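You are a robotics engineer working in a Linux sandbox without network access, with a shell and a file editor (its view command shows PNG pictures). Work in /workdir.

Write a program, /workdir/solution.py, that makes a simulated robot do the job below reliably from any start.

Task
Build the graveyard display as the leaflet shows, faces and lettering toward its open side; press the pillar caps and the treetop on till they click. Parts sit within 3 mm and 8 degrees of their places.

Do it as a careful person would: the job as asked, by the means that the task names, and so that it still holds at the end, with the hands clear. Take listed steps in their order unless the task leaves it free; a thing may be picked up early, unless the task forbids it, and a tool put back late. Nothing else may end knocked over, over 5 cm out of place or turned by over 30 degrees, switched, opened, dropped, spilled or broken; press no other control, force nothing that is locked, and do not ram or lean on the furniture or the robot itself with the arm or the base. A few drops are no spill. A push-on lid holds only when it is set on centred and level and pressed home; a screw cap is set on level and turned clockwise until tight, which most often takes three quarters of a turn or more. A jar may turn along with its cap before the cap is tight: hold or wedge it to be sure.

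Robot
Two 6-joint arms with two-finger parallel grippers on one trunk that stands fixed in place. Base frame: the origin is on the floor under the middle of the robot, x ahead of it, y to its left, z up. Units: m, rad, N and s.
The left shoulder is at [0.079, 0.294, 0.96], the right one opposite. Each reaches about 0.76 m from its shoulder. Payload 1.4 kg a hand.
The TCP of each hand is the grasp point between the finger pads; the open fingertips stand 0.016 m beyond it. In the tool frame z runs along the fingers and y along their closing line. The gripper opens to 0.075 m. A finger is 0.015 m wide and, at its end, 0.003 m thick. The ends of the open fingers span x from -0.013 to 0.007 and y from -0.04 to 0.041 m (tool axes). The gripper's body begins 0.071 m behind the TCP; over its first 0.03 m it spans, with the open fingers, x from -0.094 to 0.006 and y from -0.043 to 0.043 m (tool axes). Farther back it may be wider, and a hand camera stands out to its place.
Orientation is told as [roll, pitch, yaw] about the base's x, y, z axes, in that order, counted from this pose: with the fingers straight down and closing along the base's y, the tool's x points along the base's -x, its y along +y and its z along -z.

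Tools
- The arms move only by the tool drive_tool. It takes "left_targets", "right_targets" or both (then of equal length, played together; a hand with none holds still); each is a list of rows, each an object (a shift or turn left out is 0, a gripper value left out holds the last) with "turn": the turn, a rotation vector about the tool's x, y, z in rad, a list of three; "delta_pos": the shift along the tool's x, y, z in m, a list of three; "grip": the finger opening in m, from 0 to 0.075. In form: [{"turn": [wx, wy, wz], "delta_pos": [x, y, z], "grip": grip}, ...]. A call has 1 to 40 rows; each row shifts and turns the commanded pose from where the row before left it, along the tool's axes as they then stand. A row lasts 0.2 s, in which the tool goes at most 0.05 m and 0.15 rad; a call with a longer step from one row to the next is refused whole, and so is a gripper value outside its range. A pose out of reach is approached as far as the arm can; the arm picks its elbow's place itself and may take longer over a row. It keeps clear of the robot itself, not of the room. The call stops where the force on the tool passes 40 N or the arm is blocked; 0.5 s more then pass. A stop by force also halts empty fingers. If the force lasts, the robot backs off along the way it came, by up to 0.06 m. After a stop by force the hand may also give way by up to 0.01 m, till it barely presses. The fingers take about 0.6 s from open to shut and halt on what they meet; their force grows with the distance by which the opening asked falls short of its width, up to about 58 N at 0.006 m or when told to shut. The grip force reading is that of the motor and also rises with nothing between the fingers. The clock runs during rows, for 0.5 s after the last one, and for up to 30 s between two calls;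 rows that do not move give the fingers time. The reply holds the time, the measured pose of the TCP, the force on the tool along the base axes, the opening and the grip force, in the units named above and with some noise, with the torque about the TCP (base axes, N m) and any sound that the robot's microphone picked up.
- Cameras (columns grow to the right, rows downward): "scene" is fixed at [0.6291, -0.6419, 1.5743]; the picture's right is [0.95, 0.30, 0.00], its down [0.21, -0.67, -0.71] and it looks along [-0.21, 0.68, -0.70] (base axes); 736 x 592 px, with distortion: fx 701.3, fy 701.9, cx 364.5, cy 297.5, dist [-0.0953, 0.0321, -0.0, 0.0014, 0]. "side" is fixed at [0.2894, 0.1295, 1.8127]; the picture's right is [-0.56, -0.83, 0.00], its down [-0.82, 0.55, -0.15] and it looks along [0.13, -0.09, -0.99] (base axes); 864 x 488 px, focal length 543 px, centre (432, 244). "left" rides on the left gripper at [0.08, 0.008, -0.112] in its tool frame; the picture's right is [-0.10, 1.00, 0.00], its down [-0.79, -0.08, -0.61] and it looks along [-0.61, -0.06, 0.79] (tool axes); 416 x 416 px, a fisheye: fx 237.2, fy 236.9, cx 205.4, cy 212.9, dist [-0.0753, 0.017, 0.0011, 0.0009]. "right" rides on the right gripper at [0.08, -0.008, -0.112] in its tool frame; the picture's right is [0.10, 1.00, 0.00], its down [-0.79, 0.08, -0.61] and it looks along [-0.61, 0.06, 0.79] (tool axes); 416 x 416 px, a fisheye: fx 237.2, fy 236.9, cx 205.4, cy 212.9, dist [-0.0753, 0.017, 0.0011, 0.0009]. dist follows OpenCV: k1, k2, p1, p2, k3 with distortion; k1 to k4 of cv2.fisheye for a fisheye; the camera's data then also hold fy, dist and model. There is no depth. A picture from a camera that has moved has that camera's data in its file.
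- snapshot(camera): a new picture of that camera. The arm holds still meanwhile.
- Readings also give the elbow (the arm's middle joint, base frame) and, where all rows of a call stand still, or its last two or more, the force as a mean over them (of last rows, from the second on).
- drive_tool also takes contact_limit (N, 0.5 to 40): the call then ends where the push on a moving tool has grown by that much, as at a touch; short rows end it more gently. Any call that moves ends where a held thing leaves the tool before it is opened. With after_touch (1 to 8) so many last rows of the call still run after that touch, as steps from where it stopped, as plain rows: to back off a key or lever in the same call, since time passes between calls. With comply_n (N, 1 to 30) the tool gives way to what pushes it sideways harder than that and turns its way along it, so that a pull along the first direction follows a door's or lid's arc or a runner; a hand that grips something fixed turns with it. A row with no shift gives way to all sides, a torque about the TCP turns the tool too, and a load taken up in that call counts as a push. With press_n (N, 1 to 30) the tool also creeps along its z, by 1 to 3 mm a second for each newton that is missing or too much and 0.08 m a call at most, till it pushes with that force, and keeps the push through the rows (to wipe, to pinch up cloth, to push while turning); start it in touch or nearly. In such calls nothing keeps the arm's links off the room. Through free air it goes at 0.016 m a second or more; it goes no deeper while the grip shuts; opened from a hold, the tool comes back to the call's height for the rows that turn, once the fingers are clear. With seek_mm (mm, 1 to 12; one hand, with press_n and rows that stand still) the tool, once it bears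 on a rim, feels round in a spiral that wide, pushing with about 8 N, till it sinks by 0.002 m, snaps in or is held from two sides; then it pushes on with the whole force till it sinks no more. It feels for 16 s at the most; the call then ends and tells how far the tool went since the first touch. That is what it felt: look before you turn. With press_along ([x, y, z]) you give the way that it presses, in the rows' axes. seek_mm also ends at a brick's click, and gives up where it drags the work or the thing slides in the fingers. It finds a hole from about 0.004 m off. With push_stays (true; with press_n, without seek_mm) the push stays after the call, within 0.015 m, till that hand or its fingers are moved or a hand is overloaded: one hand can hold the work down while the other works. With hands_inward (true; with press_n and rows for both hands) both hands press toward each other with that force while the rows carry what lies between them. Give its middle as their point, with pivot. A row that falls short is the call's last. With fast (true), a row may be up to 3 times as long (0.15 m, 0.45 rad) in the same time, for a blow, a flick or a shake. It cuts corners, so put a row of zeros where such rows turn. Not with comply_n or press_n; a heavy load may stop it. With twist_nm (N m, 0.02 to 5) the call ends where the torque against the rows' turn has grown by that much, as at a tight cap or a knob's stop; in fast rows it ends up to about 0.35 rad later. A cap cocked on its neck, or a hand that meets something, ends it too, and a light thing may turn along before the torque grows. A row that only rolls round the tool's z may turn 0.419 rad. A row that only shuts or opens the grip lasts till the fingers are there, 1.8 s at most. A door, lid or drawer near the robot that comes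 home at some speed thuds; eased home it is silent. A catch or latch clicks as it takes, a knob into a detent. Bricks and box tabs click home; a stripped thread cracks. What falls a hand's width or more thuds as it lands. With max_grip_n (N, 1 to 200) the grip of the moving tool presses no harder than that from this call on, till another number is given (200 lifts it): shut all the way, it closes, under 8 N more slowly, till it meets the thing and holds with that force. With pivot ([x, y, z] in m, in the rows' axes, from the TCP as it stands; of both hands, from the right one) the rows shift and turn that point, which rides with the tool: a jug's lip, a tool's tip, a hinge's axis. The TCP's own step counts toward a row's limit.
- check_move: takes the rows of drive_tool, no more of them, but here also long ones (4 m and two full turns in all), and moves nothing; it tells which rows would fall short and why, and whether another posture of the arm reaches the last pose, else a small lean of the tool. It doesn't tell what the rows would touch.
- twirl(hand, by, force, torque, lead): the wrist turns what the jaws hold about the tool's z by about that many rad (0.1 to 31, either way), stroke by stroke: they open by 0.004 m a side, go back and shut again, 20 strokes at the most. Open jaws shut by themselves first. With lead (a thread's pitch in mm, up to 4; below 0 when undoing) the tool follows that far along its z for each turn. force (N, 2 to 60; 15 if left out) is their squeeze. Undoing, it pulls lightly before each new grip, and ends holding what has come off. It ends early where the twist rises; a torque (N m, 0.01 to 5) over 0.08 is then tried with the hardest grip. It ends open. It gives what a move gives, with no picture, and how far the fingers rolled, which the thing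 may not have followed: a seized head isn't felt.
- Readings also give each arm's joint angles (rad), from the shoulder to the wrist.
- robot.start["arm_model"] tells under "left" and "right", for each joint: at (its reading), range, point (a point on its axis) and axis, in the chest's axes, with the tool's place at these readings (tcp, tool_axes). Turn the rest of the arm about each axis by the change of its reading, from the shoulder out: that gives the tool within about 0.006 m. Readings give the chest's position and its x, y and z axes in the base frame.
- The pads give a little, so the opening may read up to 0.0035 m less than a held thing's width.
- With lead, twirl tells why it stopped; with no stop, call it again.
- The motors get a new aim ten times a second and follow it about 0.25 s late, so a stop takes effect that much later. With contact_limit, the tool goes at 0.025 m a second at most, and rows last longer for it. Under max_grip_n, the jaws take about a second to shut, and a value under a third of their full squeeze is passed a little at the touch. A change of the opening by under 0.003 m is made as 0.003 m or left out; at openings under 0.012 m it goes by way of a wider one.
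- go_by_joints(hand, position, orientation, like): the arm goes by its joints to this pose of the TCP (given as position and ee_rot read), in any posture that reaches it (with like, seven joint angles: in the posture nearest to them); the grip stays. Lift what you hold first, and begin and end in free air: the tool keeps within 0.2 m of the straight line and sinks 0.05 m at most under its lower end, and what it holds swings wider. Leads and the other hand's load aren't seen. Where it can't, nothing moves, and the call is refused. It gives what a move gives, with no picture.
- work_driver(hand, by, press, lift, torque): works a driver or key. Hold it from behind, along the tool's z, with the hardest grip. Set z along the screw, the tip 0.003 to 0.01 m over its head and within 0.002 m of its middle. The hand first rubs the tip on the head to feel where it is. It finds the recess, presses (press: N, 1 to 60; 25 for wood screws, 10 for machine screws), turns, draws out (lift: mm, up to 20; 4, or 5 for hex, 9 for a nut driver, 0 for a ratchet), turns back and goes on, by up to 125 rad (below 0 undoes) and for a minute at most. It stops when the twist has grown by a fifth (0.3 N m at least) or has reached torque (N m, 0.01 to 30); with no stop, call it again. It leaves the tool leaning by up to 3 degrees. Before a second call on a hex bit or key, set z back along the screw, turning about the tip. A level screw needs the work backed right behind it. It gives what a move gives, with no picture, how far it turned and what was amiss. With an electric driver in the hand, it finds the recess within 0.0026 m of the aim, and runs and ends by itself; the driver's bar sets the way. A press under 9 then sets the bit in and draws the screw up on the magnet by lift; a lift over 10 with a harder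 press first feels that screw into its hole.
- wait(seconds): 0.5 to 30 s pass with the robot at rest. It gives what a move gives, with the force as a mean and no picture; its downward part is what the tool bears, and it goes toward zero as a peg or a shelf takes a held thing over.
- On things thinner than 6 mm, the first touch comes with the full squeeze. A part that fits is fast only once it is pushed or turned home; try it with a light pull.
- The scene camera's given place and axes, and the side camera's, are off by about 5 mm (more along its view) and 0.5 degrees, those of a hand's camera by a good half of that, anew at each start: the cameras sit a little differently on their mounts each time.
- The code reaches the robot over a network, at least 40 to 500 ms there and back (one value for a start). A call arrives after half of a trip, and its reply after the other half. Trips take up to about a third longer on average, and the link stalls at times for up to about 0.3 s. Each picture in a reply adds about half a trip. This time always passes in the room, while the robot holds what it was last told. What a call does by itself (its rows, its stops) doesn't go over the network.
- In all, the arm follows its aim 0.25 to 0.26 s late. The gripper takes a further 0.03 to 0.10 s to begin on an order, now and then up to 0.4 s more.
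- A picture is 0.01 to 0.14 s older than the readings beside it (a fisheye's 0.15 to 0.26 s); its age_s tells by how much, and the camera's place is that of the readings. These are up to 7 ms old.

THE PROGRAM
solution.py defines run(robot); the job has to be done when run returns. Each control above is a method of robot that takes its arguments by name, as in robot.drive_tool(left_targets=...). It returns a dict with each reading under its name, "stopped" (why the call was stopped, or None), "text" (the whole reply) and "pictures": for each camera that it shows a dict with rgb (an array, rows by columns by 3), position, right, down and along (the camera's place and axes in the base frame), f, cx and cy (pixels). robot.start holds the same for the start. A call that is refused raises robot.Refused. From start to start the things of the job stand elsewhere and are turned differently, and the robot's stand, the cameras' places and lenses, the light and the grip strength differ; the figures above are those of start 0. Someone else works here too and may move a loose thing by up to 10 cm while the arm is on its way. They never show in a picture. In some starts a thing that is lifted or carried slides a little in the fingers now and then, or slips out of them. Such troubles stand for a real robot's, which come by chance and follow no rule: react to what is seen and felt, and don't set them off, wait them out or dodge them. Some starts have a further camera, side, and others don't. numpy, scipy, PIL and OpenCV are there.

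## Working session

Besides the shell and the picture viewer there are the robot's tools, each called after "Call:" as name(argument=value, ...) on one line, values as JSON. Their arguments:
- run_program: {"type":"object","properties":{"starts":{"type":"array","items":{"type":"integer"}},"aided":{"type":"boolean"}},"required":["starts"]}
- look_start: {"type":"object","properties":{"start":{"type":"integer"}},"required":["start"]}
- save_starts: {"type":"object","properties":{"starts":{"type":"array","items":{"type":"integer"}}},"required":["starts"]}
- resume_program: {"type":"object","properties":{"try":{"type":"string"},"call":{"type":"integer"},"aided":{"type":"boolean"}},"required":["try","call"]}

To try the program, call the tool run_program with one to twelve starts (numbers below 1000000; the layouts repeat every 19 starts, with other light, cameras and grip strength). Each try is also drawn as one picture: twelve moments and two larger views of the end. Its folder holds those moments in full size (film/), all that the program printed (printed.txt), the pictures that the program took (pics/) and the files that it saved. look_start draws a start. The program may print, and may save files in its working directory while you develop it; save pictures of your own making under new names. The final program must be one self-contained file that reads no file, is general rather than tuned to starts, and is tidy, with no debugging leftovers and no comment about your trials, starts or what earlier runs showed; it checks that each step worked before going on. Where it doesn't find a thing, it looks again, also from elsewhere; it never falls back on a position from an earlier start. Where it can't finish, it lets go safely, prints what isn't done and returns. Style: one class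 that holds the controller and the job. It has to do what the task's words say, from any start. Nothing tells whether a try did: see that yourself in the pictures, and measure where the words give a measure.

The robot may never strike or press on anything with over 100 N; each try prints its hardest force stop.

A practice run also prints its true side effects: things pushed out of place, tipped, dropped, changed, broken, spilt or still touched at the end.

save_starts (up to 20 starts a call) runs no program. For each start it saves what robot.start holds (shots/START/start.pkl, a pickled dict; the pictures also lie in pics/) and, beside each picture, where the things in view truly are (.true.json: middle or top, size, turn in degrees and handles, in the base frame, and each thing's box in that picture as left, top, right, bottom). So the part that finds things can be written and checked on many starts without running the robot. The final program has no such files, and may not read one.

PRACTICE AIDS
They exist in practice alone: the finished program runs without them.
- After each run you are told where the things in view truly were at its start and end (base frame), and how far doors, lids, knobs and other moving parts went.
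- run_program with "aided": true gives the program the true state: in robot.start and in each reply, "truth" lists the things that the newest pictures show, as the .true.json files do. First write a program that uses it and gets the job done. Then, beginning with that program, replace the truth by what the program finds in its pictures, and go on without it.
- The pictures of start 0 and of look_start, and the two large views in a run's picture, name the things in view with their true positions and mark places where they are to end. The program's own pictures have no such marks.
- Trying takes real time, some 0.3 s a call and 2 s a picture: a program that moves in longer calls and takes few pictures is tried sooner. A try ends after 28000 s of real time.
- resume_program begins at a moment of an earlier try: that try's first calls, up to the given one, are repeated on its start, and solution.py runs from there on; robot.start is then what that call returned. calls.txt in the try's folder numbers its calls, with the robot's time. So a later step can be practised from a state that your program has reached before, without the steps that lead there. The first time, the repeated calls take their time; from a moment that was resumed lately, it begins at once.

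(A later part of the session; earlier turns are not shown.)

View /workdir/tmp/a.png

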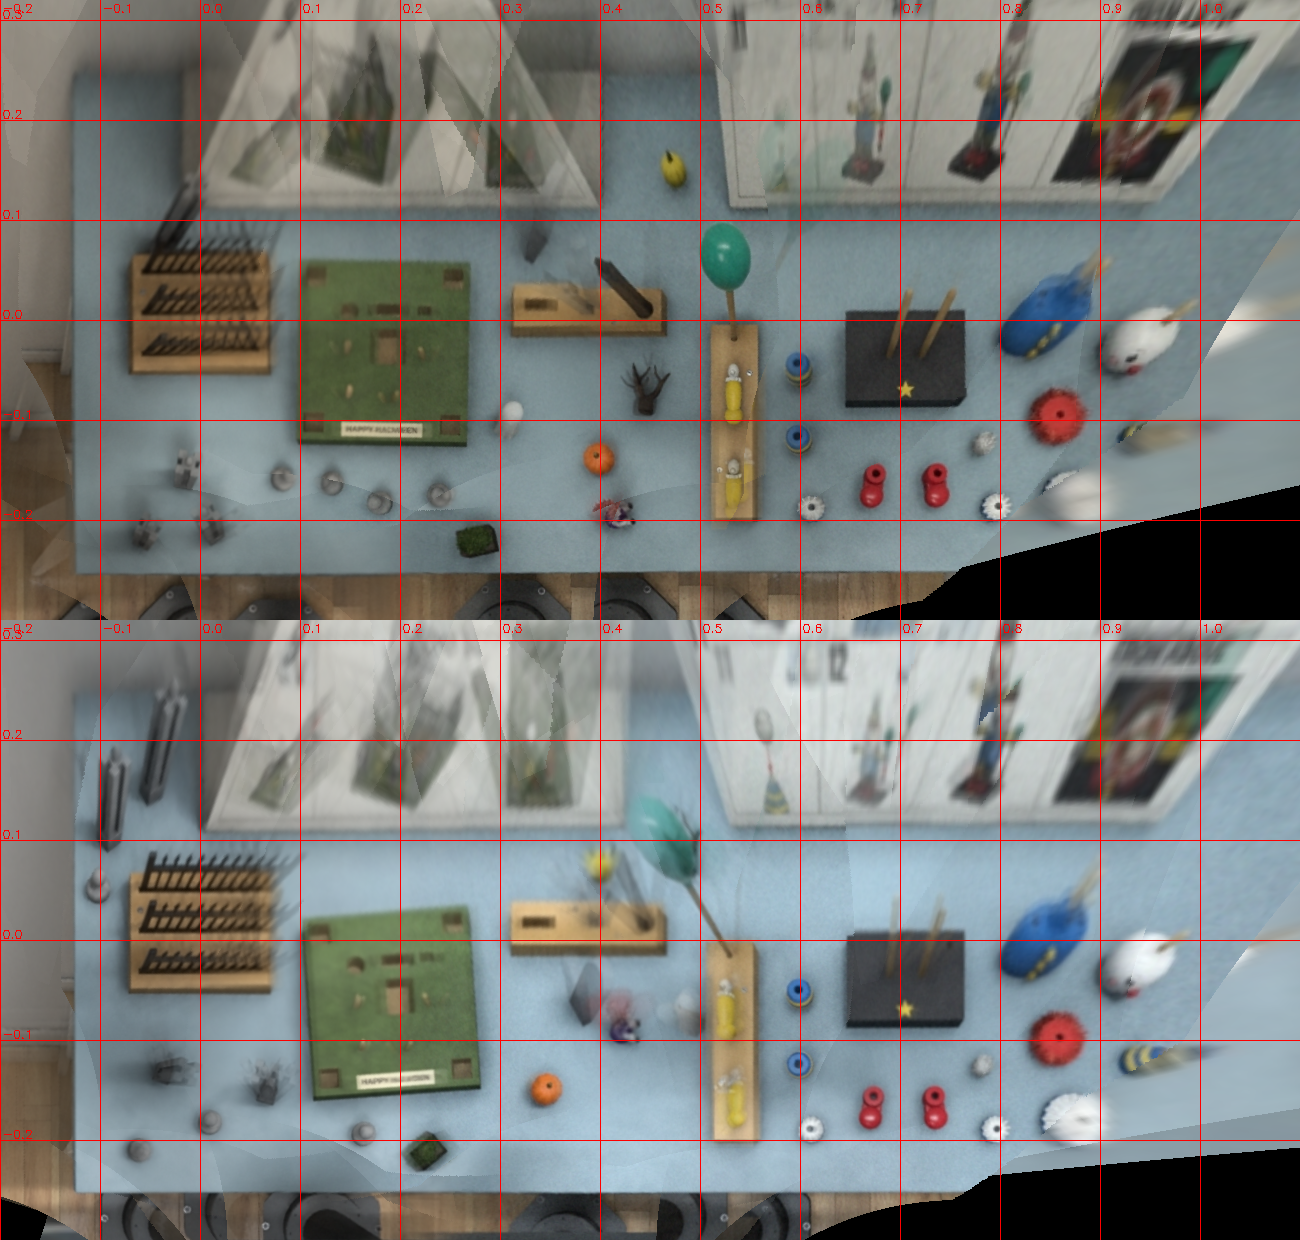

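```bash
cd /workdir; ls -la . src tools tmp; wc -l src/*
```

```text
.:
total 92
drwxr-xr-x  9 agent agent  4096 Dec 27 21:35 .
drwxr-xr-x 22 root  root   4096 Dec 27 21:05 ..
drwxr-xr-x  2 agent agent  4096 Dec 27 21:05 pics
drwxr-xr-x 33 agent agent  4096 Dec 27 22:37 runs
drwxr-xr-x 29 agent agent  4096 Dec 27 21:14 shots
-rw-r--r--  1 agent agent 53065 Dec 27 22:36 solution.py
drwxr-xr-x  2 agent agent  4096 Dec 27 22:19 src
drwxr-xr-x  3 agent agent  4096 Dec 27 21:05 start0
drwxr-xr-x  2 agent agent  4096 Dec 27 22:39 tmp
drwxr-xr-x  2 agent agent  4096 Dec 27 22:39 tools

src:
total 68
drwxr-xr-x 2 agent agent  4096 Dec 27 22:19 .
drwxr-xr-x 9 agent agent  4096 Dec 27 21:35 ..
-rw-r--r-- 1 agent agent  1928 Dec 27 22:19 a_geometry.py
-rw-r--r-- 1 agent agent  4652 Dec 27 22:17 b_shapes.py
-rw-r--r-- 1 agent agent  6357 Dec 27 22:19 b_things.py
-rw-r--r-- 1 agent agent 15430 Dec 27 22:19 c_vision.py
-rw-r--r-- 1 agent agent  4411 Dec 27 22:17 d_arms.py
-rw-r--r-- 1 agent agent 13831 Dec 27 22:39 e_core.py

tmp:
total 103680
drwxr-xr-x 2 agent agent     4096 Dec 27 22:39 .
drwxr-xr-x 9 agent agent     4096 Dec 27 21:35 ..
-rw-r--r-- 1 agent agent  1982288 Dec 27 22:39 a.png
-rw-r--r-- 1 agent agent  2337437 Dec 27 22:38 b.png
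-rw-r--r-- 1 agent agent     2129 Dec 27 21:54 cal.py
-rw-r--r-- 1 agent agent      989 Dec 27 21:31 e1.py
-rw-r--r-- 1 agent agent     1623 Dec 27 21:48 e2.py
-rw-r--r-- 1 agent agent     2305 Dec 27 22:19 e3.py
-rw-r--r-- 1 agent agent     1884 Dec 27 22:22 e4.py
-rw-r--r-- 1 agent agent     1400 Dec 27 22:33 e5.py
-rw-r--r-- 1 agent agent     1459 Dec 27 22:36 e6.py
-rw-r--r-- 1 agent agent   720610 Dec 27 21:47 fits.pkl
-rw-r--r-- 1 agent agent  1148097 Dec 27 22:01 fits2.pkl
-rw-r--r-- 1 agent agent     2262 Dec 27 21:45 hand.pkl
-rw-r--r-- 1 agent agent      483 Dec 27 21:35 hand.py
-rw-r--r-- 1 agent agent     2870 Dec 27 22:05 hand2.pkl
-rw-r--r-- 1 agent agent     1384 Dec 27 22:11 lay.py
-rw-r--r-- 1 agent agent      484 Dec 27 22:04 lenses.pkl
-rw-r--r-- 1 agent agent     2138 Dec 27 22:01 mounts.pkl
-rw-r--r-- 1 agent agent      484 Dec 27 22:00 plinth.pkl
-rw-r--r-- 1 agent agent     1499 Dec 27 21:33 rect.py
-rw-r--r-- 1 agent agent      929 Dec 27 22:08 shape_doll.pkl
-rw-r--r-- 1 agent agent      463 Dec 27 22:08 shape_ghost.pkl
-rw-r--r-- 1 agent agent      250 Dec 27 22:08 shape_headstone.pkl
-rw-r--r-- 1 agent agent      272 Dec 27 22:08 shape_mound.pkl
-rw-r--r-- 1 agent agent      342 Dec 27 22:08 shape_orange.pkl
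-rw-r--r-- 1 agent agent      346 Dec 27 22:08 shape_pillar.pkl
-rw-r--r-- 1 agent agent      552 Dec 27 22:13 shape_rack.pkl
-rw-r--r-- 1 agent agent      765 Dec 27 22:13 shape_stand.pkl
-rw-r--r-- 1 agent agent      342 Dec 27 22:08 shape_yellow.pkl
-rw-r--r-- 1 agent agent     4725 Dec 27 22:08 shapes.py
-rw-r--r-- 1 agent agent 12468503 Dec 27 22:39 sv0.pkl
-rw-r--r-- 1 agent agent 12468503 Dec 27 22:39 sv1.pkl
-rw-r--r-- 1 agent agent 12468503 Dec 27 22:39 sv13.pkl
-rw-r--r-- 1 agent agent 12468503 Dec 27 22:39 sv15.pkl
-rw-r--r-- 1 agent agent 12468503 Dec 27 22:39 sv2.pkl
-rw-r--r-- 1 agent agent 12468503 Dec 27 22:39 sv5.pkl
-rw-r--r-- 1 agent agent 12468503 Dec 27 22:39 sv7.pkl
-rw-r--r-- 1 agent agent 12468503 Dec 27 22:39 sv9.pkl
-rw-r--r-- 1 agent agent     1442 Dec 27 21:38 t1.py
-rw-r--r-- 1 agent agent     2546 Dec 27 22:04 t10.py
-rw-r--r-- 1 agent agent     2735 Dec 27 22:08 t11.py
-rw-r--r-- 1 agent agent     1386 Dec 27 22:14 t12.py
-rw-r--r-- 1 agent agent      921 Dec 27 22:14 t13.py
-rw-r--r-- 1 agent agent      733 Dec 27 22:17 t14.py
-rw-r--r-- 1 agent agent     2022 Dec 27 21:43 t2.py
-rw-r--r-- 1 agent agent     1103 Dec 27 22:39 t20.py
-rw-r--r-- 1 agent agent     1280 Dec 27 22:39 t21.py
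-rw-r--r-- 1 agent agent     2862 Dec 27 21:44 t3.py
-rw-r--r-- 1 agent agent     2995 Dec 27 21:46 t4.py
-rw-r--r-- 1 agent agent      759 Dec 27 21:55 t5.py
-rw-r--r-- 1 agent agent     1164 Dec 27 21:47 t6.py
-rw-r--r-- 1 agent agent     4618 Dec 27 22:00 t7.py
-rw-r--r-- 1 agent agent      605 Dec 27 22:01 t8.py
-rw-r--r-- 1 agent agent     1209 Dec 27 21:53 t9.py
-rw-r--r-- 1 agent agent      896 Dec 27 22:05 v.py
-rw-r--r-- 1 agent agent      814 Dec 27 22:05 v2.py
-rw-r--r-- 1 agent agent      456 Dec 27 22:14 v3.py

tools:
total 52
drwxr-xr-x 2 agent agent 4096 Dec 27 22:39 .
drwxr-xr-x 9 agent agent 4096 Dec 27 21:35 ..
-rw-r--r-- 1 agent agent 8907 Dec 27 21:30 base.py
-rw-r--r-- 1 agent agent 4947 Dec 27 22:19 dev.py
-rw-r--r-- 1 agent agent 2120 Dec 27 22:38 lab.py
-rw-r--r-- 1 agent agent  819 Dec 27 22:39 lab2.py
-rwxr-xr-x 1 agent agent  278 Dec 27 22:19 mk.sh
-rw-r--r-- 1 agent agent 4729 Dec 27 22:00 refine.py
-rw-r--r-- 1 agent agent 1005 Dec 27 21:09 tile.py
   90 src/a_geometry.py
   96 src/b_shapes.py
  132 src/b_things.py
  295 src/c_vision.py
   94 src/d_arms.py
  271 src/e_core.py
  978 total
```

```bash
cd /workdir; cat src/a_geometry.py src/b_shapes.py src/b_things.py
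```

```text
import time
from types import SimpleNamespace as Record

import cv2
import numpy as np
from scipy.linalg import block_diag
from scipy.spatial import ConvexHull
from scipy.spatial.transform import Rotation

cv2.setNumThreads(1)
MM = 0.001
DEG = np.pi / 180
UP = np.array([0.0, 0.0, 1.0])


# ---------------------------------------------------------------- rigid motions

def turn(vector):
    return cv2.Rodrigues(np.asarray(vector, float))[0]


def turn_vector(matrix):
    return Rotation.from_matrix(matrix).as_rotvec()


def rot_x(a):
    c, s = np.cos(a), np.sin(a)
    return np.array([[1, 0, 0], [0, c, -s], [0, s, c]])


def rot_y(a):
    c, s = np.cos(a), np.sin(a)
    return np.array([[c, 0, s], [0, 1, 0], [-s, 0, c]])


def rot_z(a):
    c, s = np.cos(a), np.sin(a)
    return np.array([[c, -s, 0], [s, c, 0], [0, 0, 1]])


def pose(position=(0, 0, 0), rotation=None):
    out = np.eye(4)
    out[:3, 3] = position
    if rotation is not None:
        out[:3, :3] = rotation
    return out


def inverse(a):
    return pose(-a[:3, :3].T @ a[:3, 3], a[:3, :3].T)


def apply(a, points):
    return np.asarray(points) @ a[:3, :3].T + a[:3, 3]


def nudged(a, step):
    """The pose shifted by step[:3] and turned about its own origin by step[3:], in outer axes."""
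    return pose(a[:3, 3] + step[:3], turn(step[3:]) @ a[:3, :3])


def difference(a, b):
    """The step that nudges b into a."""
    return np.r_[a[:3, 3] - b[:3, 3], turn_vector(a[:3, :3] @ b[:3, :3].T)]


def shifted(a, shift):
    return pose(a[:3, 3] + shift, a[:3, :3])


def skew(v):
    return np.array([[0, -v[2], v[1]], [v[2], 0, -v[0]], [-v[1], v[0], 0]])


def norm(v):
    return float(np.linalg.norm(v))


def wrap(angle, period=2 * np.pi):
    return (angle + period / 2) % period - period / 2


def yaw_of(a):
    return np.arctan2(a[1, 0] - a[0, 1], a[0, 0] + a[1, 1])


def lean_of(a):
    return np.arccos(np.clip(a[2, 2], -1, 1))


# ---------------------------------------------------------------- models (sizes in mm)

PAINTS = {
    "table": (150, 178, 196), "grass": (88, 112, 62), "bare": (140, 110, 78), "peg": (190, 160, 120),
    "label": (215, 210, 185), "text": (160, 155, 135), "stone": (135, 135, 138), "groove": (70, 70, 72), "ink": (45, 45, 48), "writing": (100, 100, 103),
    "iron": (32, 32, 32), "bark": (72, 58, 50), "soil": (48, 42, 36), "moss": (45, 62, 32),
    "orange": (225, 115, 40), "yellow": (205, 190, 50), "stalk": (70, 68, 40), "white": (210, 210, 210),
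    "hair": (160, 48, 45), "dress": (62, 42, 98), "wood": (200, 165, 115), "hand": (52, 52, 54),
}
PAINT_COLOURS = np.array(list(PAINTS.values()), float)


def solid(points, paint, holes=()):
    """The convex hull of points, less the solids in holes."""
    points = np.asarray(points, float) * MM
    hull = ConvexHull(points)
    planes = hull.equations[np.sort(np.unique(np.round(hull.equations, 5), axis=0, return_index=True)[1])]
    corners = points[hull.vertices]
    outline = corners
    if np.ptp(points, axis=0).max() > 40 * MM and len(corners) <= 16:
        outline = np.concatenate([(corners[:, None] * k + corners * (1 - k)).reshape(-1, 3) for k in (0.25, 0.5)])
    return Record(normals=planes[:, :3], offsets=-planes[:, 3], corners=corners, outline=outline,
                  triangles=points[hull.simplices], paint=list(PAINTS).index(paint), holes=holes)


def moved(solids, place):
    out = []
    for part in solids:
        normals = part.normals @ place[:3, :3].T
        out.append(Record(normals=normals, offsets=part.offsets + normals @ place[:3, 3],
                          corners=apply(place, part.corners), outline=apply(place, part.outline),
                          triangles=apply(place, part.triangles), paint=part.paint,
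                          holes=moved(part.holes, place)))
    return out


def block(x, y, width, depth, low, high):
    return [(x + i * width / 2, y + j * depth / 2, z) for i in (-1, 1) for j in (-1, 1) for z in (low, high)]


def lathe(profile, x=0.0, y=0.0, sides=20):
    """Points of a body of revolution about z, from (radius, height) pairs."""
    angles = (np.arange(sides) + 0.5) * 2 * np.pi / sides
    grow = 2 / (1 + np.cos(np.pi / sides))
    return [(x + grow * r * np.cos(a), y + grow * r * np.sin(a), z) for r, z in profile for a in angles]


def egg(centre, radii, sides=12):
    rings = (np.arange(sides // 2) + 0.5) * 2 * np.pi / sides
    return np.array(lathe(zip(np.sin(rings), np.cos(rings)), sides=sides)) * np.multiply(radii, 1.02) + centre


def limb(start, end, start_radius, end_radius, sides=8):
    axis = np.subtract(end, start)
    onto = Rotation.align_vectors([axis], [UP])[0].as_matrix()
    profile = [(0.6 * start_radius, -0.6 * start_radius), (start_radius, 0), (end_radius, norm(axis)),
               (0.6 * end_radius, norm(axis) + 0.6 * end_radius)]
    return np.array(lathe(profile, sides=sides)) @ onto.T + start


def model(solids):
    """Solids gathered into one shape, with tables over all their faces."""
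    normals, paints = [], []
    for part in solids:
        for piece, sign in [(part, 1)] + [(hole, -1) for hole in part.holes]:
            piece.first = len(paints)
            normals.append(sign * piece.normals)
            paints += [piece.paint] * len(piece.normals)
    corners = np.concatenate([part.corners for part in solids])
    low, high = corners.min(0), corners.max(0)
    steps = np.linspace(0, 1, 5 if norm(high - low) > 0.1 else 2)
    frame = low + (high - low) * np.stack(np.meshgrid(steps, steps, steps), -1).reshape(-1, 3)
    return Record(solids=solids, normals=np.concatenate(normals), paints=np.array(paints), low=low, high=high,
                  frame=frame, corners=corners, radius=norm(high - low) / 2, middle=(low + high) / 2)


def thinned(points, spacing):
    return points[np.unique(np.round(points / spacing), axis=0, return_index=True)[1]]


def skin(shape, spacing):
    """Points all over the outside of a shape."""
    points = [shape.corners]
    for triangle in np.concatenate([part.triangles for part in shape.solids]):
        count = int(np.ptp(triangle, axis=0).max() / (0.7 * spacing)) + 1
        if count > 1:
            i, j = np.triu_indices(count + 1)
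            points.append(np.stack([i, j - i, count - j], 1) @ triangle / count)
    return thinned(np.concatenate(points), spacing)


def depth_outside(solids, points):
    """How far each point lies outside the nearest of the solids (a little less near their edges)."""
    return np.min([(part.normals @ points.T - part.offsets[:, None]).max(0) for part in solids], 0)


def plinth_shape():
    pockets = [block(i * 68, j * 68, 18.6, 18.6, 3.5, 17) for i in (-1, 1) for j in (-1, 1)]
    pockets += [block(4, 38, 31, 10.8, 3.5, 17), block(42, 38, 13, 8.8, 3.5, 17), block(4, 4, 25.2, 33.2, 3.5, 17),
                lathe([(8.5, 3.5), (8.5, 17)], -36, 36)]
    return model([solid(block(0, 0, 168, 168, 0, 15), "grass", [solid(pocket, "bare") for pocket in pockets]),
                  solid(block(0, -74, 84.3, 13.3, 14, 15.5), "label"), solid(block(0, -74, 77, 5.5, 14, 15.55), "text")]
                 + [solid(lathe([(2.7, 14), (2.7, 24.8), (2, 26.6)], x, y, 12), "peg")
                    for x, y in ((-38, -2), (42, -6), (-36, -42), (6, -46))])


def pillar_shape():
    grooves = [solid(block(s * 10.1, 0, 10, 5.2, 11.8, 70), "groove") for s in (-1, 1)]
    grooves += [solid(block(0, s * 10.1, 5.2, 10, 11.8, 70), "groove") for s in (-1, 1)]
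    return model([solid(block(0, 0, 18, 18, 0, 10.6), "stone"),
                  solid(block(0, 0, 17.7, 17.7, 9.6, 57.2), "stone", grooves),
                  solid(lathe([(4.3, 56), (4.3, 61.3), (1.9, 64.3)], sides=10), "stone")])


def cap_shape():
    return model([solid(lathe([(9, 0), (10, 2), (9.5, 6.5), (6, 9.5)], sides=16), "stone"),
                  solid(egg((0, 0, 14), (5.3, 5.3, 5.3)), "stone")])


def headstone_shape():
    outline = [(15 * np.cos(a), 39.7 + 14.9 * np.sin(a)) for a in np.linspace(0, np.pi, 9)] + [(15, 0), (-15, 0)]
    return model([solid([(x, y, z) for x, z in outline for y in (-5, 5)], "stone"),
                  solid(block(0, -5, 21, 0.2, 37.3, 44.4), "writing")])


def cross_shape():
    return model([solid(block(0, 0, 12, 8, 0, 57.5), "stone"), solid(block(0, 0, 28, 8, 37, 46), "stone")])


def trunk_shape():
    return model([solid(lathe([(7.6, 0), (7.6, 13.6), (6, 61.4)], sides=14), "bark"),
                  solid(lathe([(2.8, 60), (2.8, 68.3), (0.8, 71)], sides=10), "bark")])


def treetop_shape():
    return model([solid(lathe([(7.5, 0), (7.5, 14), (5, 17)], sides=14), "bark")])


def mound_shape():
    moss = np.array(lathe([(1, 20.5), (1, 24), (0.71, 26.5)], sides=12)) * (12, 16.1, 1)
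    return model([solid(block(0, 0, 23.8, 32, 0, 21.5), "soil"), solid(moss, "moss")])


def pumpkin_shape(paint, radii, height, top):
    profile = zip(radii, np.array([0, 0.13, 0.36, 0.6, 0.85, 1]) * height)
    return model([solid(lathe(profile, sides=14), paint),
                  solid(lathe([(3.7, height - 2), (1.6, top)], sides=6), "stalk")])


def ghost_shape():
    sheet = solid(lathe([(11.8, 0), (9.7, 27), (8.8, 33), (6.5, 37), (3.5, 39)], sides=16), "white")
    eyes = [solid(egg((s * 3.85, -8.3, 28.9), (1.7, 1.2, 2.2), 6), "ink") for s in (-1, 1)]
    return model([sheet, solid(egg((0, -9.5, 21.9), (1.8, 1.2, 2.5), 6), "ink")] + eyes)


def doll_shape():
    solids = [solid(lathe([(11.2, 0), (10, 6), (9.6, 20.5)], sides=14), "dress"),
              solid(egg((0, 0.6, 30.9), (11.3, 11.3, 13)), "white"), solid(egg((0, 3.7, 37.3), (13.5, 11, 8)), "hair"),
              solid(lathe([(9.5, 19.5), (8.5, 22)], sides=10), "white")]
    for s in (-1, 1):
        solids += [solid(limb((s * 7.5, -0.5, 19.8), (s * 9.5, -6.7, 9.6), 2.8, 2.8, 6), "white"),
                   solid(limb((s * 5, -6, 5.6), (s * 7.5, -14.4, 4.6), 2.5, 2.5, 6), "white"),
                   solid(egg((s * 7.8, -16.1, 6), (3.5, 2.4, 1.5), 6), "ink")]
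    return model(solids)


def fence_shape():
    solids = [solid(block(s * 59.7, 0, 5.6, 3.6, 0, 44), "iron") for s in (-1, 1)]
    solids += [solid(block(0, 0, 123, 4, low, high), "iron") for low, high in ((4, 8), (30, 33.3))]
    for x in np.arange(-5, 6) * 9.83:
        solids += [solid(block(x, 0, 1.9, 1.9, 4, 39.2), "iron"),
                   solid(block(x, 0, 3.9, 1.9, 39, 39.2) + [(x, 0, 44)], "iron")]
    return model(solids)


def rack_shape():
    slots = [solid(block(0, k * 38.2, 128, 5.6, 4, 30), "bare") for k in (-1, 0, 1)]
    return model([solid(block(0, 0, 142.6, 107.4, 0, 14.6), "wood", slots)])


def stand_shape():
    slots = [block(-51.9, 0, 31.4, 11, 4, 30), block(7.5, 0, 14, 9, 4, 30), lathe([(8.7, 4), (8.7, 30)], 61.8, 0, 14)]
    return model([solid(block(0, 0, 156, 40, 0, 13), "wood", [solid(slot, "bare") for slot in slots])])


def hand_shape(side, gap):
    """The two fingers and their slides, in the tool's frame."""
    def section(z, outer, far, inner):
        return [(x, y, z) for x in (6.3, far) for y in (inner, outer)]

    def slab(x0, x1, y0, y1, z0, z1):
        return [(x, y, z) for x in (x0, x1) for y in (y0, y1) for z in (z0, z1)]

    def finger(points, s):
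        return solid([(x, side * s * (gap / MM / 2 + y), z) for x, y, z in points], "hand")

    solids = []
    knuckle = section(-4.3, 5.3, -20.9, 0.6)
    for s, upper in ((1, section(-51.3, 24, -59.5, 3.2) + section(-70.7, 24.5, -75.5, 4.2)),
                     (-1, section(-55.1, 25.8, -62.6, 3.4) + section(-62.7, 25.3, -68.9, 3.8))):
        solids += [finger(section(15.5, 2.75, -4.8, 0.4) + section(9.3, 4.5, -10.9, 0.5) + knuckle, s),
                   finger(knuckle + upper, s)]
    return model(solids + [finger(slab(7, -12, -34.6, 5, -64.5, -70.7), 1), finger(slab(7, -12, -34.6, -6, -70.7, -78), 1),
                           finger(slab(-80, 0, 4, 24.5, -70.7, -66.7), 1)])


PALM = model([solid(block(-40, 0, 96, 92, -99, -73), "hand"), solid(lathe([(33, -95), (33, -170)], -44, 0, 12), "hand")])


TABLE = 0.74
ROUND = 24


def make_kind(name, shape, turns):
    return Record(name=name, shape=shape, turns=turns, points=skin(shape, 0.0035))


KINDS = {kind.name: kind for kind in [
    make_kind("plinth", plinth_shape(), 1), make_kind("rack", rack_shape(), 2), make_kind("stand", stand_shape(), 1),
    make_kind("yellow pumpkin", pumpkin_shape("yellow", (8.2, 9.8, 11.1, 10.9, 8.7, 5.7), 17, 22.1), ROUND),
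    make_kind("orange pumpkin", pumpkin_shape("orange", (7, 11.9, 14.4, 14.3, 11.8, 3.5), 22.7, 27.6), ROUND),
    make_kind("mound", mound_shape(), 2), make_kind("cross", cross_shape(), 2),
    make_kind("headstone", headstone_shape(), 1), make_kind("doll", doll_shape(), 1),
    make_kind("ghost", ghost_shape(), 1), make_kind("trunk", trunk_shape(), ROUND),
    make_kind("pillar", pillar_shape(), 4), make_kind("fence", fence_shape(), 2), make_kind("cap", cap_shape(), ROUND),
    make_kind("treetop", treetop_shape(), 1)]}
```

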